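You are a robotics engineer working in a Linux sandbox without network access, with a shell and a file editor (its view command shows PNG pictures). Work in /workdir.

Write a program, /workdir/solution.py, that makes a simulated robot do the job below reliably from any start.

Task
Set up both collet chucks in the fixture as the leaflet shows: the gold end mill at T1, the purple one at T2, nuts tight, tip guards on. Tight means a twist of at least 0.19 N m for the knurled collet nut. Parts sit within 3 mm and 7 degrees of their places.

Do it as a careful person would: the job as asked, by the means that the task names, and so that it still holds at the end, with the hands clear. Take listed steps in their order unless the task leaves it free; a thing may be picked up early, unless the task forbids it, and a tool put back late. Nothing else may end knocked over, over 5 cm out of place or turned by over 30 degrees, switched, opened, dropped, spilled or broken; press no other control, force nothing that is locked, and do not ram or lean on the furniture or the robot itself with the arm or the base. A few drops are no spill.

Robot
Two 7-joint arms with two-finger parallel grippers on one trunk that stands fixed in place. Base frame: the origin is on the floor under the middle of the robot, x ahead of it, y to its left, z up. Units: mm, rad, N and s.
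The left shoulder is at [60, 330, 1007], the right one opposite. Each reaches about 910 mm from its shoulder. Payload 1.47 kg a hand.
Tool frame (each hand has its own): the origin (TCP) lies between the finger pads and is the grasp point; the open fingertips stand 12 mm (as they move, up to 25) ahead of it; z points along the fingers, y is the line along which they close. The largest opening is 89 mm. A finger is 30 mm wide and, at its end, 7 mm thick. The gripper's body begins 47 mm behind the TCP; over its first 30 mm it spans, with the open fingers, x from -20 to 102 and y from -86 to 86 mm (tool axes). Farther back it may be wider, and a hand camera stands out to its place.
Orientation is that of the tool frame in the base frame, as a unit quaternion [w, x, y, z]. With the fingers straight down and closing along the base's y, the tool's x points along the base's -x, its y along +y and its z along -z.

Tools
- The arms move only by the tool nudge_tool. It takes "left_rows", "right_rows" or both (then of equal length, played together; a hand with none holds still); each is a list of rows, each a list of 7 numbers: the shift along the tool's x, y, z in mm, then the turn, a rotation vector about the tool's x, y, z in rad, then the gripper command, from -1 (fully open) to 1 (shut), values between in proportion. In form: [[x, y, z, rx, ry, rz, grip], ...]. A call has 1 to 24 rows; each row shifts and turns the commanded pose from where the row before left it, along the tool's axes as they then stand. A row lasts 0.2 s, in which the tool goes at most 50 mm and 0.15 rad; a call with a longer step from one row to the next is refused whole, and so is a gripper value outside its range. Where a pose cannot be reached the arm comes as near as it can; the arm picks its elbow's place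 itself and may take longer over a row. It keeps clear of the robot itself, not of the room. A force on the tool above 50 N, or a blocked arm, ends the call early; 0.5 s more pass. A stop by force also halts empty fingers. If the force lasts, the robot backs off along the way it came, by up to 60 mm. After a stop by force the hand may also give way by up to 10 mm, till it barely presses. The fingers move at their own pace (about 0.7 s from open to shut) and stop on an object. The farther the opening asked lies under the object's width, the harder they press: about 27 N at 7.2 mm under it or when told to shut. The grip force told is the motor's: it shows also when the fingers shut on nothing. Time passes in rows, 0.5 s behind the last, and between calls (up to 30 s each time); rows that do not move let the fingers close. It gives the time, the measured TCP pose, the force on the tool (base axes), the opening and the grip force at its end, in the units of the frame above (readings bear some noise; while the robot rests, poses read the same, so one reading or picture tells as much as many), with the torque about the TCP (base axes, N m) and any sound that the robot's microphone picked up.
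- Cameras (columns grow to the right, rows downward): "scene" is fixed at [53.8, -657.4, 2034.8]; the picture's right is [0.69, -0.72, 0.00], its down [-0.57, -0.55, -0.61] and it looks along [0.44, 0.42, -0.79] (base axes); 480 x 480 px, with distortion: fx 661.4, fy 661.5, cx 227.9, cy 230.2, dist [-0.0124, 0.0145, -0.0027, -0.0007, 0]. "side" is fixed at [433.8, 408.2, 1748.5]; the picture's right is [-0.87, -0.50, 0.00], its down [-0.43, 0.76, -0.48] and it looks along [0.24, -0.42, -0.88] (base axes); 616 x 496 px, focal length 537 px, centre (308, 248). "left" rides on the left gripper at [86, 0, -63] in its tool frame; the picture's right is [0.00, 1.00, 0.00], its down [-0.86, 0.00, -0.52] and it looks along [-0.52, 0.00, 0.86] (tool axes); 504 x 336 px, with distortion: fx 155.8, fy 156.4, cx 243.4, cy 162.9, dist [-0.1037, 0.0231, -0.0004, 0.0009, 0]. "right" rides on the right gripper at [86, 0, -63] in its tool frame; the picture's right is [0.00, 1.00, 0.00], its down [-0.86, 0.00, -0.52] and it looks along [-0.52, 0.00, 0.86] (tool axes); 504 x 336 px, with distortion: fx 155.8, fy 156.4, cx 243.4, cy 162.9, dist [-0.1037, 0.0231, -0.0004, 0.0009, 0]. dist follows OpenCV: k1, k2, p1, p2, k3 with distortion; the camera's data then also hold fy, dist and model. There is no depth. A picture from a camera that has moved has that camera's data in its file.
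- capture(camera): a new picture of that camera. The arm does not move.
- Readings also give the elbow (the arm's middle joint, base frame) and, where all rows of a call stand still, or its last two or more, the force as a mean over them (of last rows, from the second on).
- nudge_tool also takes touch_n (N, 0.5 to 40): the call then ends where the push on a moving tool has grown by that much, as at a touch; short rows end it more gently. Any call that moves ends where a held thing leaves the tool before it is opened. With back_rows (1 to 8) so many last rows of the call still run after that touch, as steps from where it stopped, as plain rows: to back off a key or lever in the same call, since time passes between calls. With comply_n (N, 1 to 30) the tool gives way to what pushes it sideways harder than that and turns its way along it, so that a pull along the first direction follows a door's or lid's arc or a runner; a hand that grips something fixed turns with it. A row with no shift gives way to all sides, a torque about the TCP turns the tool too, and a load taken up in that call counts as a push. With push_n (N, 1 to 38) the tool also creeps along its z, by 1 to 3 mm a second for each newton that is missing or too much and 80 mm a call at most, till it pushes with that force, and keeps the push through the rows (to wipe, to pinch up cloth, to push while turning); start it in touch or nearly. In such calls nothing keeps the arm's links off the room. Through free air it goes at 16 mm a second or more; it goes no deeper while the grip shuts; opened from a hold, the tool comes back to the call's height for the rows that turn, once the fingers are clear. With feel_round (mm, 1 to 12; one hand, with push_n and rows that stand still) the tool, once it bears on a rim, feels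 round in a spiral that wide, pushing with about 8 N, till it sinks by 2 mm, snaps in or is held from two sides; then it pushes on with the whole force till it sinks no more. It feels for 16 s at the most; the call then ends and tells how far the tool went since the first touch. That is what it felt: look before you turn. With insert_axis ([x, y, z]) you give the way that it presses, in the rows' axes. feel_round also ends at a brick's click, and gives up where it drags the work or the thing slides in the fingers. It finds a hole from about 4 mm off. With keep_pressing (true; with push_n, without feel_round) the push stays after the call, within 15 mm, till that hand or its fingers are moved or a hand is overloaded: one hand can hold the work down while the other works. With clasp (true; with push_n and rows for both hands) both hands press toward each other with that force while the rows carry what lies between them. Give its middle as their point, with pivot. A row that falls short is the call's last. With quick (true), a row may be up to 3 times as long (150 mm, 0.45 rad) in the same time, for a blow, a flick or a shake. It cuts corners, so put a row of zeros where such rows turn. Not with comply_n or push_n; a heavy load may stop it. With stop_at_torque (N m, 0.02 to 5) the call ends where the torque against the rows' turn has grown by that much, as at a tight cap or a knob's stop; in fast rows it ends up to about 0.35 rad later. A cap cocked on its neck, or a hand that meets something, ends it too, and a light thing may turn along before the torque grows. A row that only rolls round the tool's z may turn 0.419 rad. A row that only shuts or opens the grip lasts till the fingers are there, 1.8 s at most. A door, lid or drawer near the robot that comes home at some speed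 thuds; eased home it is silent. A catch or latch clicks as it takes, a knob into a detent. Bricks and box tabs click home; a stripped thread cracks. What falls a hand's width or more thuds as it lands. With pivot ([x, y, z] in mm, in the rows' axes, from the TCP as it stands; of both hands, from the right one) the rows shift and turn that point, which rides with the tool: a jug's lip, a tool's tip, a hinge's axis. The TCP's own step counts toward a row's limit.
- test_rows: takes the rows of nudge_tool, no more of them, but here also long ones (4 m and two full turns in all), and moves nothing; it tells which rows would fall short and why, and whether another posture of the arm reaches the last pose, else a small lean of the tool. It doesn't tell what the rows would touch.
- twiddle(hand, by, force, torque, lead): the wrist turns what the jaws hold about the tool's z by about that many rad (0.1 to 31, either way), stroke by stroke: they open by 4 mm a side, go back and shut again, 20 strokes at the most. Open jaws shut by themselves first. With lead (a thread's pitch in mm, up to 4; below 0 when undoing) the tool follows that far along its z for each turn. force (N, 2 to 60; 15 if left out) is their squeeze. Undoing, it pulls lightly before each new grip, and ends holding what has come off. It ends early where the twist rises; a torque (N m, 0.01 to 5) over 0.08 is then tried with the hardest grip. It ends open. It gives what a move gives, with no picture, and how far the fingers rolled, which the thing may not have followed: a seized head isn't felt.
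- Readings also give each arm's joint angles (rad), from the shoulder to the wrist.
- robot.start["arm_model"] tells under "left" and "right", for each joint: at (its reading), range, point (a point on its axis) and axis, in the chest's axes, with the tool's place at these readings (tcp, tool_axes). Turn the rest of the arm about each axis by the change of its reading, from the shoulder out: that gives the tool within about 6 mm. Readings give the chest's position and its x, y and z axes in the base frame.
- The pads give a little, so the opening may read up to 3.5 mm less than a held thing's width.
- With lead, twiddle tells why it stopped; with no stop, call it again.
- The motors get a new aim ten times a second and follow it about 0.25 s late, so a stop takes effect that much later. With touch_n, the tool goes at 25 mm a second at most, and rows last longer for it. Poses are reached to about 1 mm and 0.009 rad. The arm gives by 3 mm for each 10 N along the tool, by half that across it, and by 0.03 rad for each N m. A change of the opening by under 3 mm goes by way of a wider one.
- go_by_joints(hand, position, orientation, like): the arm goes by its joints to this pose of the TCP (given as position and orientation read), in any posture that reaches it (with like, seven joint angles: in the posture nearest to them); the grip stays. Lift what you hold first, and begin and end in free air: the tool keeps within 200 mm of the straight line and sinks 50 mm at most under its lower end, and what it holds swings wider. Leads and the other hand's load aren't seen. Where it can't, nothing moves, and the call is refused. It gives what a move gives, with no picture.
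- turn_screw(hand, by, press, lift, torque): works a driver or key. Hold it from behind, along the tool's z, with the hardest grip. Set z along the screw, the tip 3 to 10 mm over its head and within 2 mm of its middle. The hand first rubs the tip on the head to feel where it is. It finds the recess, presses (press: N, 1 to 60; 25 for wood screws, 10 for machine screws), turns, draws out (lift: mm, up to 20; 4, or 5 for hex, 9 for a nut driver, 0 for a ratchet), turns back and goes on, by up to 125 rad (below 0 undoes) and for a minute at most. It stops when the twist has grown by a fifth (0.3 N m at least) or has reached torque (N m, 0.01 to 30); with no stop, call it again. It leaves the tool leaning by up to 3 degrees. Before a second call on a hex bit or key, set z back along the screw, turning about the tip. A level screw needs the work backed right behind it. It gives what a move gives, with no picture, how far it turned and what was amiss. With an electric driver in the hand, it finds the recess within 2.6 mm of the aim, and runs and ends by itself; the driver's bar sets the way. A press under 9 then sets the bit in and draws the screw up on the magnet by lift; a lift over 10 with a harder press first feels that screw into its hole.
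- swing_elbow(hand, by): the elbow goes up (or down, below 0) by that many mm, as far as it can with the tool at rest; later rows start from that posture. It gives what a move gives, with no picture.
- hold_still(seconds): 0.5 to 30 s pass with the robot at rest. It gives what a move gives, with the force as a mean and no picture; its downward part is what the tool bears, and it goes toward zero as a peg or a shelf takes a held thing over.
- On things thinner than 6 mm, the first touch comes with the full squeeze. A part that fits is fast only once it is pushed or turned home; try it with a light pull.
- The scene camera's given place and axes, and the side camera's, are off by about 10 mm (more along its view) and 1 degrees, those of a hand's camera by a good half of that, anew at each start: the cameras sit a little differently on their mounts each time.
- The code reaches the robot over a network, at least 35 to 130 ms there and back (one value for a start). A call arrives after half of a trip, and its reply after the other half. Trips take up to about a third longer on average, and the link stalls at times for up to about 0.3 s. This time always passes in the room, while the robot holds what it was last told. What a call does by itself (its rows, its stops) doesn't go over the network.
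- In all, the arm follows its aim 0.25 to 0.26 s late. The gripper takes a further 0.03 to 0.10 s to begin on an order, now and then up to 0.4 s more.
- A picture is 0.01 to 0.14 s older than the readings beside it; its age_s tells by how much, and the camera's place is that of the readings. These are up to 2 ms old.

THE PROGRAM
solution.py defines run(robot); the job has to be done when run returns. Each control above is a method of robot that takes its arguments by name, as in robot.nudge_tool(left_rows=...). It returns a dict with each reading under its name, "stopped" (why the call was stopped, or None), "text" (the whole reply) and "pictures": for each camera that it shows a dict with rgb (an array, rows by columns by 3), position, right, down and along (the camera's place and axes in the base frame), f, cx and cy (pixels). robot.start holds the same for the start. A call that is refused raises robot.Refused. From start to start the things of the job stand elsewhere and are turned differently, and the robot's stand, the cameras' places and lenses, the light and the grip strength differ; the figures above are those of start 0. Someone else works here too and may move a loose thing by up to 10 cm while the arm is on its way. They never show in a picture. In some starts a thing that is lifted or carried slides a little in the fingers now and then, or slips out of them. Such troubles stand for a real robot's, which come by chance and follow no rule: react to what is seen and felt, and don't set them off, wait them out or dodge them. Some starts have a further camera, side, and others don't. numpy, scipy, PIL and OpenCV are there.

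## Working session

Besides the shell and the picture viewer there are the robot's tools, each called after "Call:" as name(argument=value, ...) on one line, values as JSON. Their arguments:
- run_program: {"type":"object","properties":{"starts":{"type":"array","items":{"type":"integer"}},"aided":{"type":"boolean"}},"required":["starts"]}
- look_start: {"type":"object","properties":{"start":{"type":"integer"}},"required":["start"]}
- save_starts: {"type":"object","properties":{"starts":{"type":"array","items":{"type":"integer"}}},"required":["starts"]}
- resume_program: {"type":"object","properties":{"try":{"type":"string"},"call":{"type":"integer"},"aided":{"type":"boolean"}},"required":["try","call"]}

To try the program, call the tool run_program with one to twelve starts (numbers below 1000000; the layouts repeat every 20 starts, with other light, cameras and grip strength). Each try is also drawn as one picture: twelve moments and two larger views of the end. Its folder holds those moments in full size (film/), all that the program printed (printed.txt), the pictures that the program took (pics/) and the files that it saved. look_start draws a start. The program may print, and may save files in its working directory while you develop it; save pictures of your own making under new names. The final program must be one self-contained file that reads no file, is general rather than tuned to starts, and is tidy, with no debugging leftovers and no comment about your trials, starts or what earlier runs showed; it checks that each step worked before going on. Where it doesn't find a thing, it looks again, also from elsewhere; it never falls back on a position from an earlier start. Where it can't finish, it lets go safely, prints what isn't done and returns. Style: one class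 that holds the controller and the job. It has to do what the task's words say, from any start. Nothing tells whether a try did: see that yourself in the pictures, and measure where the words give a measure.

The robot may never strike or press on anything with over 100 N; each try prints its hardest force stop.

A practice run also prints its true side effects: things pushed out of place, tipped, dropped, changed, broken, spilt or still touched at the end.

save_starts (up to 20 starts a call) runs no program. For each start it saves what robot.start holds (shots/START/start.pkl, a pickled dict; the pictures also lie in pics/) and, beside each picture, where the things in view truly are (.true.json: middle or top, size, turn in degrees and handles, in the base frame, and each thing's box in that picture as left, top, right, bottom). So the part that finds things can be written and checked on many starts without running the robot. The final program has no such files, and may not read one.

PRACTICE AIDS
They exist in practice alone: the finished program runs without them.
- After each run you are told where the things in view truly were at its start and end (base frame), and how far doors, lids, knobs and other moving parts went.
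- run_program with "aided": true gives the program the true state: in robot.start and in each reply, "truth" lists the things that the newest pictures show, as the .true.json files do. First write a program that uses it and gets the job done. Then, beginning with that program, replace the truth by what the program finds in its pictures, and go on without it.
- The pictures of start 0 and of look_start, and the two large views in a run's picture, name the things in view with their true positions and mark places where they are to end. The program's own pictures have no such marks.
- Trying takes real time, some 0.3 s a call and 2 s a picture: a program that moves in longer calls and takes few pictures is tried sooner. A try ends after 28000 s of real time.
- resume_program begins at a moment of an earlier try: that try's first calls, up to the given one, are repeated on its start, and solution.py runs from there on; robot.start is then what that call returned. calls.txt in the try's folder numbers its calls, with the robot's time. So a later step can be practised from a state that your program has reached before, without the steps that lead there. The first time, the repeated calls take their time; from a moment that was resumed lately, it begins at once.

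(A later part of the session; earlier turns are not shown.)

```bash
cd /workdir; sed -n 1,420p sol.py
```

```text
"""Sets up the two collet chucks in their fixture, in the order of the leaflet.

The hand cameras are calibrated on the fixture's socket rims, and things are found by fitting coloured
models to the pictures. Each part is lowered by touch and then looked at from two sides. Lengths are in
mm and angles in degrees; a pose is a 4 x 4 matrix, and a thing's pose is that of its foot.
"""
import itertools
from contextlib import suppress
from functools import partial
from types import SimpleNamespace as Record

import cv2
import numpy as np
from scipy.optimize import least_squares
from scipy.spatial.transform import Rotation

UP = np.array([0.0, 0.0, 1.0])
OPEN = 89.0
PAD = 10.0
FINGER_HALF_WIDTH = 15.0
CAMERA = np.array([86.0, 0.0, -63.0])
LONGEST_STRETCH = 638.0
SOCKET_SPACING = 120.0
FAINTEST = 0.13
TABLE_GREEN = np.array([100.0, 135.0, 115.0])
COLOURS = ('yellow', 'blue', 'gold', 'purple', 'yellow ring', 'blue ring',
           'steel', 'hole', 'dark', 'white', 'bright', 'paper', 'seen')
X, Y, Z, ROLL, PITCH, YAW = range(6)


def frame(position=(0, 0, 0), rotation=np.eye(3)):
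    pose = np.eye(4)
    pose[:3, :3], pose[:3, 3] = rotation, position
    return pose


def spin(degrees, lean=0.0):
    """A turn about z, after which z leans towards the new x."""
    return frame(rotation=Rotation.from_euler('ZY', [degrees, lean], degrees=True).as_matrix())


def lift(height):
    return frame(height * UP)


def apply(pose, points):
    return points @ pose[:3, :3].T + pose[:3, 3]


def wrap(degrees):
    return (degrees + 180) % 360 - 180


def heading(vector):
    return np.degrees(np.arctan2(vector[1], vector[0]))


def step_between(a, b):
    """Shift and rotation vector from pose a to pose b, in the axes of a."""
    step = np.linalg.inv(a) @ b
    return np.r_[step[:3, 3], Rotation.from_matrix(step[:3, :3]).as_rotvec()]


def stepped(pose, step):
    return pose @ frame(step[:3], Rotation.from_rotvec(step[3:]).as_matrix())


def line(start, end, stride, turn=0.14):
    """Poses along the straight way from start to end, at most a stride and a turn (rad) apart."""
    shift, rotation = end[:3, 3] - start[:3, 3], step_between(start, end)[3:]
    count = int(max(1, np.ceil(np.linalg.norm(shift) / stride), np.ceil(np.linalg.norm(rotation) / turn)))
    return [frame(shift * part) @ stepped(start, np.r_[0, 0, 0, rotation * part]) for part in np.arange(1, count + 1) / count]


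def arc(start, centre, degrees, stride, sink=0.0):
    """Poses that swing the start round the upright through a centre, sinking on the way."""
    count = int(np.ceil(abs(degrees) / stride))
    return [frame(centre - UP * sink * part) @ spin(degrees * part) @ frame(-centre) @ start
            for part in np.arange(1, count + 1) / count]


def tool_at(point, azimuth, tilt):
    """Tool pose with the pads at a point; the fingers point down, tilted towards the azimuth."""
    return frame(point) @ spin(azimuth, -tilt) @ np.diag([1, -1, -1, 1]) @ lift(-PAD)


def azimuth_of(tool):
    return heading(tool[:3, 1]) + 90


def soft(value, edge, width):
    return np.clip((value - edge) / width + 0.5, 0, 1)


def hull_of(mask):
    """The convex hull of a mask without its specks, as a mask."""
    hull = np.zeros(mask.shape, np.uint8)
    points = cv2.findNonZero(cv2.erode(mask.astype(np.uint8), np.ones((5, 5), np.uint8)))
    return hull if points is None else cv2.fillConvexPoly(hull, cv2.convexHull(points), 1)


def ring(radius, height, angles=np.arange(20) * np.pi / 10):
    return np.c_[radius * np.cos(angles), radius * np.sin(angles), np.full(len(angles), height, float)]


def box(x, y, z):
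    return np.array(list(itertools.product(x, y, z)), float)


def cone(low, high, low_radius, high_radius, colour, x=0.0):
    return np.vstack([ring(low_radius, low), ring(high_radius, high)]) + (x, 0, 0), colour, 0


def disc(height, radius, facing, colour='hole', x=0.0):
    return ring(radius, height) + (x, 0, 0), colour, facing


def solid(*pieces):
    """A shape of convex pieces, each with its points, its colour and the way along z that it faces, if any."""
    ends = np.cumsum([0] + [len(points) for points, _, _ in pieces])
    return Record(points=np.vstack([points for points, _, _ in pieces]),
                  levels=np.array([points[:, 2].mean() for points, _, _ in pieces]),
                  pieces=[(slice(a, b), COLOURS.index(colour) + 1, facing)
                          for a, b, (_, colour, facing) in zip(ends, ends[1:], pieces)])


def lies(pose):
    return abs(pose[2, 2]) < 0.7


def part_kind(name, body, crown, **figures):
    """Describes a part by its pieces, of which the crown still shows when it is fitted, and by these figures:

    width, grip: the fingers' opening on it and the pads' height over its foot.
    side_grips: such openings and places for when it lies. The first one serves to fit it, the others only to move it.
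    rests: the ways in which it can lie, the level one first, each as its tilt and the height of its middle.
    seat: its foot's height over the socket's rim when it is fitted.
    entry, entered: the heights over the seat where it meets its mate and where it is surely in or on it.
    proof: how well the crown must match a picture to show that it is fitted.
    """
    figures.setdefault('rests', [(90, figures['radius'])])
    return Record(name=name, shape=solid(*body, *crown), crown=solid(*crown), **figures)


def collet(colour, bore):
    return part_kind(colour + ' collet',
                     [disc(0, bore, -1), cone(0, 14, 11.7, 12.3, 'steel'), cone(14, 18, 12.4, 12.4, colour + ' ring'),
                      cone(18, 27, 12.4, 12.7, 'steel')],
                     [cone(27, 33, 12.7, 12.9, 'steel'), cone(33, 36, 10, 9, colour + ' ring'), disc(36, bore, 1)],
                     height=36, radius=13, rests=[(90, 12.5)], width=25.5, grip=36,
                     side_grips=[(25.5, 34), (25.5, 18), (25.5, 3)], seat=26, entry=26, entered=18, proof=0.42)


def end_mill(coating, height, radius):
    return part_kind(coating + ' end mill', [cone(0, height - 24.5, radius, radius, 'steel')],
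                     [cone(height - 24.5, height, radius - 0.4, radius - 0.4, coating)],
                     height=height, radius=radius, width=2 * radius, grip=height - 2,
                     side_grips=[(2 * radius, place) for place in (height - 14, height / 2, 14)],
                     seat=26, entry=36, entered=24, proof=0.45)


def guard(colour, radius, seat):
    return part_kind(colour + ' tip guard', [disc(0, radius - 3, -1)], [cone(0, 25, radius, radius, colour)],
                     height=25, radius=radius, width=2 * radius, grip=27, side_grips=[(2 * radius, 18), (2 * radius, 6)],
                     seat=seat, entry=22, entered=15, proof=0.66)


CHUCK = part_kind('chuck', [cone(0, 15, 5.5, 4, 'dark'), cone(15, 66, 9, 16, 'steel'), cone(66, 84, 25, 25, 'dark'),
                            cone(84, 104, 17.5, 17.5, 'steel')], [cone(104, 118, 17, 17, 'steel'), disc(118, 13.9, 1, 'steel')],
                  height=118, radius=25, rests=[(90, 24.5), (73, 22)], width=34, grip=108,
                  side_grips=[(49, 85), (34, 108), (28.5, 41)],
                  seat=-66, entry=74, entered=20, proof=0.65)
CHUCK.crown = solid(cone(104, 118, 17, 17, 'bright'), disc(118, 13.9, 1, 'steel'))  # Upright, the thread catches the light.
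NUT = part_kind('nut', [disc(0, 17.5, -1, 'steel')],
                [cone(0, 16, 22.5, 22.5, 'dark'), cone(16, 22, 22.5, 17.5, 'dark'), disc(22, 11, 1)],
                height=22, radius=22.5, width=44, grip=21, side_grips=[(44, 12)],
                seat=46, entry=48, entered=5, proof=0.58)
COLLETS = collet('yellow', 5.3), collet('blue', 6.3)
MILLS = end_mill('gold', 66, 5), end_mill('purple', 73, 6)
GUARDS = guard('yellow', 8.5, 70), guard('blue', 9.5, 77)
PARTS = (CHUCK, CHUCK, NUT, NUT, *COLLETS, *MILLS, *GUARDS)
NUT_PITCH, NUT_TURNS, NUT_TWIST, LEAST_TWIST = 1.5, 3, 0.32, 0.24

# Blocks are the obstacles that a furnishing makes: x, y, half length, half width, rounding, top.
FIXTURE = Record(
    name='fixture', height=84, blocks=[(0, 0, 110, 45, 0, 15), (-60, 0, 0, 0, 33, 84), (60, 0, 0, 0, 33, 84)],
    shape=solid((box((-110, 110), (-45, 45), (0, 14)), 'blue ring', 0), *[
        piece for x in (-60, 60) for piece in (cone(14, 83, 32, 32, 'blue ring', x), cone(83, 84, 32, 32, 'white', x),
                                               disc(84, 17.6, 1, 'steel', x))]))
LABEL = solid(cone(25, 50, 32, 32, 'yellow'))
LEAFLET = Record(
    name='leaflet', colour='white', height=100, holds=(), places=(), proof=1,
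    blocks=[(0, y / 2, 210, 95 - y / 2, 0, min(2 * y + 30, 265)) for y in range(0, 135, 15)],
    shape=solid(*[(np.array([(x + end, y, z) for end in (0, 70) for y, z in ((-95, 0), (39, 265), (95, 0))], float), 'paper', 0)
                  for x in range(-210, 210, 70)]))
CHUCK_STAND = Record(
    name='chuck stand', colour='dark', height=74, holds=(CHUCK,), places=((-45, 0, 8), (45, 0, 8)), proof=0.46,
    blocks=[(0, 0, 85, 38, 0, 74)], shape=solid((box((-85, 85), (-38, 38), (0, 74)), 'dark', 0)))
MILL_STAND = Record(
    name='end mill stand', colour='white', height=30, holds=MILLS, places=((-28, 0, 6), (28, 0, 6)), proof=0.24,
    blocks=[(0, 0, 55, 25, 0, 30)], shape=solid((box((-55, 55), (-25, 25), (0, 30)), 'white', 0)))


class Setback(Exception):
    """A step did not work."""


class ChuckSetter:
    def __init__(self, robot):
        self.robot = robot
        self.state = robot.start
        self.arms = [Record(name=name, side=side, opening=OPEN, parked=False, mount=np.zeros(6), balance=np.ones(3), fixture=None,
                            shoulder=np.add(robot.start['chest position'], robot.start['arm_model'][name]['point'][0]))
                     for name, side in (('left', 1), ('right', -1))]
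        self.furniture = []
        self.loose = []
        self.fitted = []
        self.load = None
        self.surveyed = False
        self.troubles = Setback, robot.Refused

    # ------------------------------------------------------------------ motion

    def reading(self, name):
        return np.array(self.state[self.arm.name + '_' + name])

    def pose(self):
        w, x, y, z = self.reading('orientation')
        return frame(self.reading('position'), Rotation.from_quat([x, y, z, w]).as_matrix())

    def gap(self):
        return float(self.reading('finger_gap'))

    def rows(self, poses):
        grip = 1 - 2 * self.arm.opening / OPEN
        return [[*map(float, step_between(a, b)), grip] for a, b in zip([self.arm.aim, *poses], poses)]

    def play(self, poses, trust=0.4, **options):
        """Runs through the poses and keeps track of the commanded one. Returns why it stopped, if it did."""
        rows, self.arm.parked = self.rows(poses), False
        for first in range(0, len(rows), 24):
            self.state = self.robot.nudge_tool(**{self.arm.name + '_rows': rows[first:first + 24]}, **options)
            if self.state['stopped']:
                self.arm.aim = self.pose()
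                return self.state['stopped']
        self.arm.aim = stepped(poses[-1], trust * step_between(poses[-1], self.pose()))
        return None

    def path(self, waypoints, stride):
        legs = [(start, end) for start, end in zip([self.arm.aim, *waypoints], waypoints) if not np.allclose(start, end)]
        return [pose for start, end in legs for pose in line(start, end, stride)] + [waypoints[-1]]

    def go(self, *waypoints, stride=40.0, trust=0.6, **options):
        """A move that nothing should stop. A small miss at its end is made good once."""
        for tolerated in (20, 0):
            stopped = self.play(self.path(waypoints, stride), trust, **options)
            miss = np.linalg.norm(step_between(waypoints[-1], self.pose()) * (1, 1, 1, 100, 100, 100))
            if miss < 6 and not stopped:
                return
            self.arm.aim, waypoints = self.pose(), waypoints[-1:]
            if stopped or miss > tolerated:
                raise Setback(stopped or 'the arm fell short')

    def touch(self, end, force, stride=2.5):
        """Creeps towards a pose until the hand meets that force."""
        stopped = self.play(line(self.arm.aim, end, stride), trust=0, touch_n=force)
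        self.check_load()
        return stopped

    def set_opening(self, opening):
        self.arm.opening = float(min(opening, OPEN))
        self.play([self.arm.aim], trust=0)

    def home_pose(self):
        return tool_at(self.arm.shoulder + (400, 0, -10), 0, 20)

    def go_by_joints(self, pose, wrist=0.9):
        """Goes to a pose in the plain posture: elbow up, camera on the far side of the hand, the wrist bent by about so much."""
        x, y, z, w = map(float, Rotation.from_matrix(pose[:3, :3]).as_quat())
        like = [-self.arm.side * float(np.radians(self.bearing(pose[:3, 3]))), 0, 0, 2.3, 0, wrist, 0]
        self.state = self.robot.go_by_joints(hand=self.arm.name, position=pose[:3, 3].tolist(), orientation=[w, x, y, z],
                                             like=like)
        self.arm.aim, self.arm.parked = self.pose(), False

    def go_home(self):
        self.go_by_joints(self.home_pose())
        self.arm.parked = True

    def park(self):
        if not self.arm.parked:
            self.bend_wrist(self.home_pose())
            self.play(self.path(self.route(self.home_pose()), 45))
            self.go_home()

    def use(self, arm):
        """Makes an arm the working one, in an untwisted posture and with the other out of its way."""
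        joints = self.reading('joint angles')
        if arm is not self.arm or abs(joints[2]) > 0.9 or abs(joints[4]) > 1.4:
            self.park()
        self.arm = arm

    def use_nearest(self, point):
        self.use(min(self.arms, key=lambda arm: np.linalg.norm(point - arm.shoulder)))

    def in_reach(self, waypoints):
        return 'fall short' not in self.robot.test_rows(**{self.arm.name + '_rows': self.rows(waypoints)})['text']

    # --------------------------------------------------------------- clearance

    @property
    def table(self):
        return self.arm.fixture[2, 3]

    @staticmethod
    def finger_geometry(gap):
        """How far ahead of the TCP the fingertips are at an opening, and the y and z of the outer knuckles."""
        return (np.interp(gap, [0, 45, 70, OPEN], [25, 23, 18, 12]),
                np.interp(gap, [0, 50, OPEN], [55, 75, 86]), np.interp(gap, [0, 50, OPEN], [-43, -55, -73]))

    def hand_points(self, gap):
        """Points on the outline of the gripper, its camera and the wrist, in the tool frame."""
        tip, knuckle_y, knuckle_z = self.finger_geometry(gap)
        fingers = [(x, side * (gap / 2 + y), tip - back) for side in (-1, 1) for x in (-15, -7.5, 0, 7.5, 15)
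                   for y, back in ((0, 0), (7, 0), (7, 8), (13, 15), (13, 28), (14, 42), (22, 55))]
        links = [(x, side * (knuckle_y - inward), knuckle_z + z) for side in (-1, 1) for x in (-10, 10)
                 for inward, z in ((0, 0), (12, 12), (15, -15))]
        body = [(x * half, y, z) for z, half in ((-47, 22), (-70, 28), (-100, 33), (-145, 38))
                for x in (-1, 0, 1) for y in (-52, -26, 0, 26, 52)]
        camera = [(x, y, z) for y in (-14, 0, 14)
                  for x, z in ((95, -57), (108, -76), (73, -72), (84, -64), (88, -95), (55, -100))]
        wrist = [ring(48, z, np.arange(12) * np.pi / 6) for z in (-165, -200, -240, -280)]
        return np.vstack([fingers, links, body, camera, *wrist, box([-56], (-18, 0, 18), (-70, -95, -120)),
                          box([-125], (-45, 0, 45), (-210, -250, -290))])

    def outline(self):
        """Points on the hand as it is now and on what it holds."""
        points = [self.hand_points(self.gap())]
        if self.load:
            kind = self.load.kind
            points += [apply(self.load.hold, ring(kind.radius, z)[::2]) for z in np.linspace(0, kind.height, 4)]
        return np.vstack(points)

    def obstacles(self, without=None):
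        """All that stands on the table, as columns: x, y, heading, half length, half width, rounding, top."""
        columns = [(*apply(thing.pose, np.array([x, y, 0]))[:2], heading(thing.pose[:3, 0]), *size, self.table + top)
                   for thing in self.furniture for x, y, *size, top in thing.kind.blocks]
        for part in self.loose + self.fitted:
            if part is not without and part is not self.load:
                axis, half, radius = part.pose[:3, 2], part.kind.height / 2, part.kind.radius
                centre, level = part.pose[:3, 3] + axis * half, np.hypot(*axis[:2])
                top = centre[2] + abs(axis[2]) * half + level * radius
                columns.append((*centre[:2], heading(axis), level * half, 0, radius, top))
        return np.array(columns)

    @staticmethod
    def clearance(points, columns):
        x, y, angle, length, width, rounding, top = columns.T[:, :, None]
        cos, sin = np.cos(np.radians(angle)), np.sin(np.radians(angle))
        dx, dy = points[:, 0] - x, points[:, 1] - y
        along, across = np.abs(dx * cos + dy * sin) - length, np.abs(dy * cos - dx * sin) - width
        beside = np.hypot(np.maximum(along, 0), np.maximum(across, 0)) + np.minimum(np.maximum(along, across), 0) - rounding
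        above = points[:, 2] - top
        return np.where((beside > 0) & (above > 0), np.hypot(beside, above), np.maximum(beside, above)).min()

    def headroom(self, poses, points, margin=18.0):
        """How far the poses have to be raised for the points to clear the table and all that is on it."""
        swept, columns = np.vstack([apply(pose, points) for pose in poses]), self.obstacles()
        rise = max(self.table + margin - swept[:, 2].min(), 0)
        while self.clearance(swept + rise * UP, columns) < margin:
            rise += 6
        return rise

    def raised(self, pose, gap=OPEN):
        return lift(self.headroom([pose], self.hand_points(gap))) @ pose

    def route(self, end):
        """Waypoints that lead up, across at the lowest height that clears everything, and down, within the wrist's range."""
        start = self.arm.aim
        corners = [lift(max(start[2, 3], end[2, 3]) - pose[2, 3]) @ pose for pose in (start, end)]
        turn = self.swivel(self.arm, end) - self.swivel(self.arm, start)
        if abs(turn) > 150:
            corners.insert(1, arc(corners[0], corners[0][:3, 3], turn / 2, 180)[0])
        swept = [pose for a, b in zip([corners[0], *corners], corners) for pose in line(a, b, 12.0, 0.1)]
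        return [*(lift(self.headroom(swept, self.outline())) @ corners), end]

    def points_ahead(self, pose):
        return (spin(self.bearing(pose[:3, 3]))[:3, 0] @ pose[:3, 2]) > np.sin(np.radians(50))

    def bend_wrist(self, end):
        """Changes between fingers that point down and ahead, if need be. Rows would twist the wrist as it straightens."""
        ahead = [pose for pose in (self.arm.aim, end) if self.points_ahead(pose)]
        if len(ahead) == 1:
            azimuth = self.bearing(ahead[0][:3, 3])
            point = np.r_[apply(ahead[0], -110 * UP)[:2], self.table + 225]
            stages = [(tool_at(point, azimuth, 22), 0.4), (tool_at(point, azimuth, 70), -0.9)]
            (first, _), second = stages if ahead[0] is end else stages[::-1]
            self.go(*self.route(first), stride=30)
            self.go_by_joints(*second)

    def travel(self, end):
        self.bend_wrist(end)
        self.go(*self.route(end), stride=30 if self.load else 45, trust=0.7)
        self.check_load()

    # ------------------------------------------------------------------ vision

    def look(self):
        """A picture from the working hand's camera, with its colours balanced on the green table."""
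        arm = self.arm
        picture = self.robot.capture(camera=arm.name)['pictures'][arm.name]
        rgb = picture['rgb'].astype(np.float32)
        green = (rgb[..., 1] > 1.12 * rgb[..., 0]) & (rgb[..., 1] > 1.02 * rgb[..., 2]) & (rgb[..., 1] > 40)
        if green.sum() > 3000:
            arm.balance = TABLE_GREEN / np.median(rgb[green], axis=0)
        u, _, vt = np.linalg.svd(np.array([picture['right'], picture['down'], picture['along']], float).T)
        matrix = np.array([[picture['f'], 0, picture['cx']], [0, picture.get('fy', picture['f']), picture['cy']], [0, 0, 1]])
        view = Record(arm=arm, camera=frame(picture['position'], u @ vt), matrix=matrix,
                      dist=np.array(picture.get('dist', np.zeros(5)), float),
                      rgb=cv2.GaussianBlur(rgb * arm.balance.astype(np.float32), (0, 0), 0.5))
```

```bash
cd /workdir; sed -n 420,900p sol.py
```

```text
                      rgb=cv2.GaussianBlur(rgb * arm.balance.astype(np.float32), (0, 0), 0.5))
        self.mark_hand(view)
        self.read_colours(view)
        return view

    @staticmethod
    def project(view, points, mount=None):
        """The pixels at which points show. Beyond the picture's corners the lens model is carried on in a straight line."""
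        camera = stepped(view.camera, view.arm.mount if mount is None else mount)
        local = (points - camera[:3, 3]) @ camera[:3, :3]
        flat = local[:, :2] / np.maximum(local[:, 2:], 1.0)
        beyond = np.maximum(np.linalg.norm(flat, axis=1, keepdims=True) / 2, 1)
        x, y = (flat / beyond).T
        k1, k2, p1, p2, k3 = view.dist
        r2 = x * x + y * y
        radial = 1 + r2 * (k1 + r2 * (k2 + r2 * k3))
        bent = np.c_[x * radial + 2 * p1 * x * y + p2 * (r2 + 2 * x * x), y * radial + p1 * (r2 + 2 * y * y) + 2 * p2 * x * y]
        return bent * np.minimum(beyond, 6) * view.matrix.diagonal()[:2] + view.matrix[:2, 2]

    @staticmethod
    def on_level(view, pixels, height):
        """Where the rays through the pixels meet a level."""
        camera = stepped(view.camera, view.arm.mount)
        flat = cv2.undistortPointsIter(np.array(pixels, float).reshape(-1, 1, 2), view.matrix, view.dist, None, None,
                                       (cv2.TERM_CRITERIA_COUNT, 30, 0)).reshape(-1, 2)
        rays = np.c_[flat, np.ones(len(flat))] @ camera[:3, :3].T
        return camera[:3, 3] + rays * ((height - camera[2, 3]) / np.minimum(rays[:, 2:], -1e-3))

    def mark_hand(self, view):
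        """Marks where the hand leaves the picture open."""
        inner = self.gap() / 2
        tip, knuckle_y, knuckle_z = self.finger_geometry(self.gap())
        finger = [box((-15, 15), (inner, inner + 7), (tip, tip - 16)), box((-15, 15), (inner, inner + 13), (tip - 15, tip - 45)),
                  np.vstack([box((-14, 14), (inner, inner + 20), (tip - 42, tip - 65)),
                             box((-12, 12), (knuckle_y, inner), (knuckle_z, -75))])]
        hidden = np.zeros(view.rgb.shape[:2], np.uint8)
        for points in [box((-22, 24), (-54, 54), (-46, -52))] + [piece * (1, side, 1) for piece in finger for side in (-1, 1)]:
            cv2.fillConvexPoly(hidden, cv2.convexHull(self.project(view, apply(self.pose(), points)).round().astype(np.int32)), 1)
        view.open = 1.0 - cv2.dilate(hidden, np.ones((3, 3), np.uint8)).astype(np.float32)

    @staticmethod
    def read_colours(view):
        """Notes how much each pixel looks like a thing and like each colour, and where the bench is."""
        r, g, b = cv2.split(view.rgb)
        total = r + g + b + 30
        green, warm, light = (2 * g - r - b) / total, (r - b) / total, (r + g + b) / 350
        thing = 1 - soft(green, 0.085, 0.07) * soft(-warm, -0.04, 0.08) * soft(warm, -0.12, 0.06) * soft(light, 0.4, 0.2)
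        purple = soft(0.5 * warm - green, 0.03, 0.08)
        yellow, blue = soft(warm, 0.11, 0.16), soft(-warm - 0.5 * green, 0.12, 0.16) * (1 - purple)
        plain = thing * (1 - yellow) * (1 - blue) * (1 - purple)
        likeness = {
            'yellow': 2 * yellow - 1, 'blue': 2 * blue - 1,
            'gold': 0.3 * thing + 1.3 * yellow - 0.35, 'purple': 0.3 * thing + 1.3 * purple - 0.35,
            'yellow ring': 0.6 * thing + 1.2 * soft(warm, 0.1, 0.18) - 0.8,
            'blue ring': 0.6 * thing + 1.2 * soft(-warm - 0.5 * green, 0.06, 0.14) * (1 - purple) - 0.8,
            'steel': 0.3 * thing + 0.6 * plain - 0.3, 'hole': 1.2 * soft(-light, -0.75, 0.5) - 0.6,
            'dark': 2 * plain * soft(-light, -1.05, 0.5) - 1, 'white': 2 * plain * soft(light, 0.8, 0.5) - 1,
            'bright': plain * (0.3 + 1.4 * soft(light, 0.75, 0.4)) - 0.7,
            'paper': thing * (1 + soft(light, 0.8, 0.5)) - 1, 'seen': np.ones_like(thing)}
        view.thing, view.bench, view.shade = thing, hull_of(thing < 0.3) * view.open, np.log(total / 3)
        view.likeness = np.dstack([likeness[colour] for colour in COLOURS])

    def paint(self, view, shape, pose, canvas, corner=(0, 0), zoom=1.0):
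        """Draws a shape at a pose, each piece with the number of its colour, the far ones first."""
        eye = (view.camera[:3, 3] - pose[:3, 3]) @ pose[:3, 2]
        pixels = ((self.project(view, apply(pose, shape.points)) - corner + 0.5) * zoom * 16 - 8).astype(np.int32)
        for k in np.argsort(-np.abs(shape.levels - eye)):
            rows, colour, facing = shape.pieces[k]
            if facing * (eye - shape.levels[k]) >= 0:
                cv2.fillConvexPoly(canvas, cv2.convexHull(pixels[rows]), colour, cv2.LINE_8, 4)
        return canvas

    def unexplained(self, view, known):
        """The part of the bench in a picture that no known thing covers."""
        covered = np.zeros(view.bench.shape, np.uint8)
        for thing in known:
            self.paint(view, thing.kind.shape, thing.pose, covered)
        return view.bench * (covered == 0)

    def matcher(self, views, shape, pose, slack, known=None):
        """A function that tells how well the shape fits the pictures at poses near this one: score and area seen.

        With a list of known things, only the bench between them counts.
        """
        windows = []
        for view in views:
            pixels = self.project(view, (apply(pose, shape.points[::3])[:, None] + box(*[(-slack, slack)] * 3)).reshape(-1, 3))
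            low, high = np.clip([pixels.min(0) - 2, pixels.max(0) + 3], 0, view.open.shape[::-1]).astype(int)
            if min(high - low) > 4:
                zoom, crop = max(1, min(4, int(150 / max(high - low)))), np.s_[low[1]:high[1], low[0]:high[0]]
                counts = view.open if known is None else self.unexplained(view, known)
                maps = [cv2.resize(plane * counts[crop] / zoom ** 2, None, fx=zoom, fy=zoom)
                        for plane in np.moveaxis(view.likeness[crop], 2, 0)]
                windows.append((view, low, zoom, np.array([0 * maps[0], *maps])))

        def match(trial):
            score = area = 0.0
            for view, corner, zoom, maps in windows:
                colours = self.paint(view, shape, trial, np.zeros(maps.shape[1:], np.uint8), corner, zoom).ravel()
                inside, flat = np.flatnonzero(colours), maps.reshape(len(maps), -1)
                score += flat[colours[inside], inside].sum()
                area += flat[-1, inside].sum()
            return score, area
        return match

    @staticmethod
    def climb(measure, shape, pose, free, first, last):
        """Moves a shape along the free axes, in strides from first to last, as long as a measure of its pose grows."""
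        middle = shape.points.mean(0)
        lever = np.linalg.norm(shape.points - middle, axis=1).max()
        best, stride = measure(pose), first
        while stride >= last:
            improved = False
            for axis in free:
                for step in np.outer((stride, -stride), np.eye(6)[axis]):
                    centre = apply(pose, middle)
                    trial = stepped(frame(centre), step / (1, 1, 1, lever, lever, lever)) @ frame(-centre) @ pose
                    value = measure(trial)
                    if value > best:
                        pose, best, improved = trial, value, True
                        break
            stride /= 1 if improved else 2
        return pose

    def fit_shape(self, views, shape, pose, free, first=4.0, last=0.2, known=None):
        """The pose near this one at which the shape's colours fit the pictures best."""
        match = self.matcher(views, shape, pose, 3 * first, known)
        pose = self.climb(lambda trial: match(trial)[0], shape, pose, free, first, last)
        score, area = match(pose)
        return Record(pose=pose, score=score, area=area, quality=score / (area + 5))

    def outline_contrast(self, views, shape, pose):
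        """How clearly a convex shape is darker than its surroundings all along its outline, from -1 to 1."""
        contrasts = []
        for view in views:
            corners = cv2.convexHull(self.project(view, apply(pose, shape.points)).astype(np.float32))[:, 0]
            sides = np.roll(corners, -1, axis=0) - corners
            lengths = np.linalg.norm(sides, axis=1) + 1e-6
            outward = 1.2 * np.c_[sides[:, 1], -sides[:, 0]] / lengths[:, None]
            pixels = corners + sides * np.float32([1 / 6, 1 / 2, 5 / 6])[:, None, None]
            outside, inside = [cv2.remap(view.shade, np.float32(pixels + way * outward), None, cv2.INTER_LINEAR)
                               for way in (1, -1)]
            contrasts.append(np.average(np.clip((outside - inside) / 0.6, -1, 1).mean(0), weights=lengths))
        return np.mean(contrasts)

    def shades(self, view, points, shifts):
        """The picture's shade at the points, in one row for each shift of them."""
        pixels = self.project(view, (points + shifts[:, None]).reshape(-1, 3)).astype(np.float32).reshape(len(shifts), -1, 2)
        return cv2.remap(view.shade, pixels, None, cv2.INTER_LINEAR)

    def hole_contrast(self, views, shape, pose, shifts):
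        """For each shift of the pose, how clearly the shape's holes are darker than their rims, from -1 to 1."""
        contrasts = []
        for view, (rows, _, facing) in itertools.product(views, shape.pieces):
            circle = apply(pose, shape.points[rows])
            centre = circle.mean(0)
            if facing * (view.camera[:3, 3] - centre) @ pose[:3, 2] > 0:
                outward = 1.2 * (circle - centre) / np.linalg.norm(circle[0] - centre)
                rim, hole = self.shades(view, circle + outward, shifts), self.shades(view, circle - outward, shifts)
                contrasts.append(np.clip((rim - hole) / 0.15, -1, 1).mean(1))
        return np.mean(contrasts, axis=0) if contrasts else np.zeros(len(shifts))

    def openness(self, views, kind, pose):
        """Above 0 if the upper end of a part is shaded unevenly like a bore, below 0 if it is flat, 0 if it is not seen."""
        face = apply(pose, np.vstack([ring(kind.radius * share, kind.height) for share in (0.2, 0.45, 0.65)]))
        shifts, evidence = box(*[np.arange(-2, 2.1, 0.5)] * 3), 0.0
        for view in views:
            sight = view.camera[:3, 3] - face.mean(0)
            if sight @ pose[:3, 2] > 0.25 * np.linalg.norm(sight):
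                evidence += self.shades(view, face, shifts).std(1).min() - 0.11
        return evidence

    def spots(self, view, colour, height, known, least):
        """Where the three largest unexplained patches of a colour lie, if they are at that height."""
        mask = (view.likeness[..., COLOURS.index(colour)] > 0) & (self.unexplained(view, known) > 0)
        _, _, stats, centres = cv2.connectedComponentsWithStats(
            cv2.erode(mask.astype(np.uint8), np.ones((2, 2), np.uint8)), connectivity=4)
        order = [k for k in 1 + np.argsort(-stats[1:, cv2.CC_STAT_AREA])[:3] if stats[k, cv2.CC_STAT_AREA] >= least]
        return self.on_level(view, centres[order], height) if order else np.zeros((0, 3))

    # ------------------------------------------------------------- calibration

    def find_fixture(self, views):
        """The fixture's rough pose, from its blue plate as the two cameras see it."""
        sight_lines = [[(view.camera[:3, 3], point) for point in self.spots(view, 'blue', 0, (), 30)] for view in views]
        found = []
        for (eye_a, a), (eye_b, b) in itertools.product(*sight_lines):
            (s, t), *_ = np.linalg.lstsq(np.c_[a - eye_a, eye_b - b], eye_b - eye_a, rcond=None)
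            point = eye_a + s * (a - eye_a)
            if np.linalg.norm(point - eye_b - t * (b - eye_b)) < 40 and s > 0.1:
                found += [self.fit_shape(views, FIXTURE.shape, frame(point - 20 * UP) @ spin(angle), (X, Y, Z, YAW), 16, 0.5, ())
                          for angle in (0, 45, 90, 135)]
        best = max(found, key=lambda sighting: sighting.score, default=None)
        return best.pose if best and best.quality > 0.2 else None

    @staticmethod
    def rims(fixture):
        """Points on the inner and outer rims of both sockets, clear of the keys, with their tangents."""
        angles = np.radians(np.r_[np.arange(32, 149, 4), np.arange(212, 329, 4)])
        points = [ring(radius, FIXTURE.height, angles) + (side * SOCKET_SPACING / 2, 0, 0)
                  for side in (1, -1) for radius in (32.2, 17.6)]
        tangents = [ring(way, 0, angles + np.pi / 2) for way in (-1, 1, -1, 1)]
        return apply(fixture, np.vstack(points)), np.vstack(tangents) @ fixture[:3, :3].T

    def edges(self, view, points, tangents, window):
        """The strongest bright-to-dark edge across each point: its pixel, the normal there, and whether it is usable."""
        pixels = self.project(view, points)
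        along = self.project(view, points + 0.1 * tangents) - pixels
        normals = np.c_[along[:, 1], -along[:, 0]] / (np.linalg.norm(along, axis=1)[:, None] + 1e-9)
        offsets = np.arange(-window - 0.5, window + 0.51, 0.25)
        samples = (pixels[:, None] + normals[:, None] * offsets[:, None]).astype(np.float32)
        profile = cv2.remap(view.rgb, samples, None, cv2.INTER_CUBIC)
        change, offsets = profile[:, 4:] - profile[:, :-4], offsets[2:-2]
        contrast = np.linalg.norm(change, axis=2) * (change[..., 0] < 0)
        best = np.argmax(contrast * np.exp(-(offsets / window) ** 2 / 3), axis=1)
        near = np.abs(offsets - offsets[best][:, None]) < 0.8
        weights = near * np.maximum(contrast - 0.7 * contrast[np.arange(len(best)), best][:, None], 0) + 1e-9
        found = pixels + normals * ((weights @ offsets) / weights.sum(1))[:, None]
        usable = cv2.remap(view.open, pixels[None].astype(np.float32), None, cv2.INTER_LINEAR)[0] > 0.9
        return found, normals, usable & (contrast.max(1) > 8)

    def fit_rims(self, views, level_known=False):
        """Fits the fixture's pose and the camera's true seat on the hand to the socket rims. Returns the share that fits."""
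        arm = self.arm
        for window in (9, 7, 5, 4, 3, 2, 2, 1.5, 1.5):
            found = [self.edges(view, *self.rims(arm.fixture), window) for view in views]

            def misses(values):
                points = self.rims(arm.fixture @ frame(values[:3]) @ spin(values[3]))[0]
                pixels = np.concatenate([((self.project(view, points[ok], values[4:]) - edge[ok]) * normals[ok]).sum(1)
                                         for view, (edge, normals, ok) in zip(views, found)])
                damped = np.sign(pixels) * np.sqrt(np.log1p((pixels / max(0.3, window / 5)) ** 2))
                return np.r_[damped, values[4:7] / 3, values[7:] / 0.005, values[2] * 100 * level_known]

            result = least_squares(misses, np.r_[np.zeros(4), arm.mount], x_scale='jac', max_nfev=12)
            arm.fixture, arm.mount = arm.fixture @ frame(result.x[:3]) @ spin(result.x[3]), result.x[4:]
        return np.mean(np.abs(result.fun) < 1)

    def feel_level(self):
        """Corrects the fixture's height by touching the nearer socket's rim with the shut fingertips."""
        sockets = [self.socket(station)[:3, 3] for station in (0, 1)]
        socket = min(sockets, key=lambda point: np.linalg.norm(point - self.arm.shoulder))
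        azimuth = heading(self.arm.fixture[:3, 1] * np.sign(self.arm.fixture[0, 1]))
        edge = np.array([-FINGER_HALF_WIDTH, 0, self.finger_geometry(0)[0]])
        pose = tool_at(socket, azimuth, 26)
        pose = frame(socket + spin(azimuth)[:3, 0] * -25 - apply(pose, edge)) @ pose
        self.set_opening(0)
        self.travel(lift(35) @ pose)
        self.go(lift(20) @ pose, stride=6)
        if not self.touch(lift(-28) @ pose, 3, stride=1):
            raise Setback('the socket could not be felt')
        self.arm.fixture = lift(apply(self.pose(), edge)[2] - socket[2]) @ self.arm.fixture
        self.withdraw()

    def calibrate(self, arm):
        """Measures the fixture from several sides, and turns its frame so that x points to T1 with its yellow label."""
        self.use(arm)
        views = []
        for height in (180, 200):
            rim = arm.fixture[:3, 3] + FIXTURE.height * UP
            for turn, back, aside in ((-50, 25, 0), (-15, 30, 90), (0, 130, 0), (20, 30, -90), (55, 25, 0)):
                self.travel(self.viewpoint(rim, (-back, -arm.side * aside, height), 31, arm.side * turn))
                views.append(self.look())
            arm.fixture = self.fit_shape(views, FIXTURE.shape, arm.fixture, (X, Y, Z, YAW), 8, 0.5).pose
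            if self.fit_rims(views) > 0.5:
                break
        else:
            raise Setback('the sockets could not be measured')
        self.feel_level()
        self.fit_rims(views, level_known=True)
        feet = [lift(-FIXTURE.height) @ self.socket(station) for station in (0, 1)]
        yellow = [sum(self.matcher(views, LABEL, foot, 0)(foot)) for foot in feet]
        if yellow[1] > yellow[0]:
            arm.fixture = arm.fixture @ spin(180)

    def get_bearings(self):
        """Finds the fixture, and calibrates each hand's camera on it."""
        for self.arm in self.arms:
            self.go_home()
        for shift in ((0, 0, 0), (60, -100, 30), (0, 60, 80)):
            views = []
            for self.arm in self.arms:
                self.go(frame(np.multiply(shift, (1, self.arm.side, 1))) @ self.home_pose())
                views.append(self.look())
                self.go_home()
            fixture = self.find_fixture(views)
            if fixture is not None:
                break
        else:
            raise Setback('the fixture was not found')
        for arm in self.arms:
            arm.fixture = fixture
        self.furniture = [Record(kind=FIXTURE, pose=fixture)]
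        for arm in self.arms[::-1]:
            if not self.retry(self.calibrate, arm):
                raise Setback('the %s camera could not be calibrated' % arm.name)
        self.furniture[0].pose = self.arm.fixture

    # ------------------------------------------------------------------ survey

    def bearing(self, point, arm=None):
        return heading(point - (arm or self.arm).shoulder)

    def viewpoint(self, point, offset, tilt, turn=0.0):
        """A tool pose with the camera at an offset from a point (ahead, left, up, as the hand faces), drawn back into reach."""
        azimuth = self.bearing(point) + turn
        pose = tool_at(point, azimuth, tilt)
        pose[:3, 3] = point + spin(azimuth)[:3, :3] @ offset - pose[:3, :3] @ CAMERA
        while self.stretch(self.arm, self.raised(pose)) > LONGEST_STRETCH:
            pose[:3, 3] -= 10 * spin(self.bearing(pose[:3, 3]))[:3, 0]
        return self.raised(pose)

    def survey(self, turn=0.0):
        """Looks over the whole bench with both hands, and finds the stands and the loose parts anew.

        With the hands turned for a second opinion, or if a part is missing, it also looks closer at all that is on the table.
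        """
        views = []
        for arm in sorted(self.arms, key=lambda arm: arm is not self.arm):
            self.use(arm)
            for back, aside in ((40, 90), (120, 260)):
                self.travel(self.viewpoint(arm.fixture[:3, 3] + (-back, arm.side * aside, 0), (0, 0, 320), 26, turn))
                views.append(self.look())
        self.take_stock(views)
        if turn or self.missing():
            self.take_stock(views + self.closer_views(views))
        self.surveyed = True

    def closer_views(self, views):
        """Pictures from two sides of each place on the table where the views show a part, or something unexplained."""
        points = [self.middle(part) for part in self.loose if part.support == 'table'] + self.leftovers(views)
        closer, visited = [], []
        for point in sorted(points, key=lambda point: -self.arm.side * point[1]):
            if all(np.linalg.norm(point - other) > 50 for other in visited):
                visited.append(point)
                with suppress(*self.troubles):
                    self.use_nearest(point)
                    closer += self.look_round(point, 180)
        return closer

    def take_stock(self, views):
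        """Finds the furnishings and the parts in them, then explains what is left over, trying first the places known so far."""
        earlier = [part for part in self.loose if part.support == 'table']
        del self.furniture[1:]
        self.loose = [part for part in self.loose if part.support == 'station']
        for kind in (LEAFLET, CHUCK_STAND, MILL_STAND):
            self.find_furnishing(views, kind)
        for stand in self.furniture[1:]:
            self.accept([self.in_stand(views, kind, stand.pose @ frame(place))
                         for place in stand.kind.places for kind in stand.kind.holds], stand.kind.proof)
        while self.missing():
            known, kinds = self.known(), {kind.name: kind for kind in self.missing()}.values()
            guesses = [(kind, point, 3.0 if kind is CHUCK else 1.0) for point in self.leftovers(views) for kind in kinds]
            guesses += [(part.kind, self.middle(part), 1.6) for part in earlier if part.kind in kinds]
            sightings = [self.on_table(self.best_views(views, point, known), kind, point, known) for kind, point, _ in guesses]
            for sighting, (_, _, odds) in zip(sightings, guesses):
                sighting.score *= odds
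            if not self.accept(sightings, FAINTEST):
                break

    def known(self, without=None):
        return [thing for thing in self.furniture + self.loose + self.fitted if thing is not without]

    def missing(self):
        kinds = list(PARTS)
        for part in self.loose + self.fitted:
            kinds.remove(part.kind)
        return kinds

    def find_furnishing(self, views, kind):
        known = self.known()
        points = [point for view in views for point in self.spots(view, kind.colour, self.table + kind.height / 2, known, 150)]
        points = [point for k, point in enumerate(points) if all(np.linalg.norm(point - other) > 40 for other in points[:k])]
        found = [self.fit_shape(views, kind.shape, frame(point - UP * kind.height / 2) @ spin(angle), (X, Y, YAW), 16, 4, known)
                 for point in points for angle in ((-135, -90, -45) if kind is LEAFLET else (0, 45, 90, 135))]
        best = max(found, key=lambda sighting: sighting.score, default=None)
        if best and best.quality > 0.3:
            best = self.fit_shape(views, kind.shape, best.pose, (X, Y, YAW), 2, 0.25, known)
            self.furniture.append(Record(kind=kind, pose=best.pose))

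    def leftovers(self, views):
        """Places on the table where the views agree on something that is not known yet."""
        xs, ys = np.arange(-300, 240, 3.0), np.arange(-600, 600, 3.0)
        grid = box(xs, ys, [0]) + self.arm.fixture[:3, 3]

        def votes(masks, height):
            pixels = [self.project(view, grid + height * UP).astype(np.float32).reshape(len(xs), len(ys), 2) for view in views]
            return sum(cv2.remap(mask, where, None, cv2.INTER_LINEAR) for mask, where in zip(masks, pixels))

        clear = [cv2.erode(self.unexplained(view, self.known()), np.ones((3, 3), np.uint8)) for view in views]
        weight = 0
        for height in (58, 33, 18, 5):
            seen, filled = votes(clear, height), votes([mask * view.thing for mask, view in zip(clear, views)], height)
            weight = np.maximum(weight, filled * (filled > 0.7 * seen) * (seen > (0.9 if height < 10 else 1.9)))
        table = cv2.erode(hull_of(votes([view.bench * (1 - view.thing) for view in views], 0) > 0.7), np.ones((7, 7), np.uint8))
        count, labels = cv2.connectedComponents(cv2.morphologyEx(table * (weight > 0), cv2.MORPH_OPEN, np.ones((2, 2), np.uint8)))
        patches = sorted((weight.ravel() * (labels.ravel() == k) for k in range(1, count)), key=np.sum, reverse=True)
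        points, columns = [np.average(grid, 0, patch) + 5 * UP for patch in patches if patch.sum() > 8], self.obstacles()
        return [point for point in points if self.clearance(point[None], columns) > 3][:14]

    def best_views(self, views, point, known=()):
        """The two nearest views in which a point is not hidden."""
        def rank(view):
            pixel = self.project(view, point[None])[None].astype(np.float32)
            hidden = cv2.remap(self.unexplained(view, known), pixel, None, cv2.INTER_LINEAR)[0, 0] < 0.5
            return hidden, np.linalg.norm(view.camera[:3, 3] - point)
        return sorted(views, key=rank)[:2]

    def in_stand(self, views, kind, pose):
        found = self.fit_shape(self.best_views(views, apply(pose, UP * kind.height)), kind.crown, pose, (X, Y), 2)
        return Record(kind=kind, support='stand', **vars(found))

    def on_table(self, views, kind, point, known):
        """The best fit of a kind of part near a point on the table: lying or standing on an end that can bear it."""
        spot = frame((*point[:2], self.table))
        starts = [(spot, (X, Y), 1.05)] + [(self.flipped(spot, kind), (X, Y), 1.0)] * (kind not in MILLS)
        for rest in kind.rests:
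            lying = [self.lying_at(spot @ spin(angle) @ frame((along * kind.height, 0, 0)), kind, 0, rest)
                     for angle in range(0, 360, 20) for along in (-0.15, 0, 0.15)]
            lying.sort(key=self.matcher(views, kind.shape, lying[0], 0.7 * kind.height, known), reverse=True)
            opposite = next(pose for pose in lying if pose[:2, 2] @ lying[0][:2, 2] < 0)
            starts += [(pose, (X, Y, YAW), 0.96) for pose in (lying[0], opposite)]
        fits = []
        for pose, free, odds in starts:
            fits.append(self.fit_shape(views, self.telling_shape(kind, pose), pose, free, max(4, kind.height / 15), 0.5, known))
            fits[-1].score *= odds
        return Record(kind=kind, support='table', **vars(max(fits, key=lambda found: found.score)))

    @staticmethod
    def telling_shape(kind, pose):
        """What to look for of a part on the table. An upright shank mirrors the table, and hardly shows."""
        return kind.crown if kind in MILLS and not lies(pose) else kind.shape

    @staticmethod
    def lying_at(spot, kind, azimuth, rest=None):
        lean, height = rest or kind.rests[0]
        return spot @ lift(height) @ spin(azimuth, lean) @ lift(-kind.height / 2)

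    @staticmethod
    def flipped(pose, kind):
        return pose @ lift(kind.height) @ spin(0, 180)

    def accept(self, sightings, quality):
        """Takes the best sightings as the parts that are missing, one for each place. Returns whether there were any."""
        before = len(self.loose)
        for sighting in sorted(sightings, key=lambda sighting: -sighting.score):
            middle, spread = self.middle(sighting), self.spread(sighting)
            apart = all(np.linalg.norm((middle - self.middle(part))[:2]) > spread + self.spread(part)
                        for part in self.loose[before:])
            if apart and sighting.kind in self.missing() and self.convincing(sighting, quality):
                self.loose.append(sighting)
        return len(self.loose) > before

    @staticmethod
    def middle(part):
        return apply(part.pose, UP * part.kind.height / 2)

    @staticmethod
    def spread(part):
        """How far a part reaches from its middle, seen from above."""
        return max(part.kind.radius, lies(part.pose) * part.kind.height / 2)

    @staticmethod
    def convincing(sighting, quality=FAINTEST):
        return sighting.area > 20 and sighting.quality > quality

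    def look_from(self, point, direction, height=115):
        """A close picture of a point, from its far side (direction 0), its left (90) or its right (-90)."""
        ahead, aside, _ = spin(direction)[:3, 0]
        tilt = np.clip(np.linalg.norm((point - self.arm.shoulder)[:2]) / 10 - 46, 6, 30)
        back = height * np.tan(np.radians(tilt - 13)) * abs(aside)
        self.travel(self.viewpoint(point, (95 * ahead - back, 95 * aside, height), tilt, 6 * aside))
        return self.look()

    def look_round(self, point, height=115):
        return [self.look_from(point, 90 * side, height) for side in (self.arm.side, -self.arm.side)]

    def examine(self, part):
        """Looks closely how a part stands or lies on the table; one that lies is looked at from one end too."""
        kind, point, known = part.kind, self.middle(part), self.known(without=part)
        self.use_nearest(point)
```

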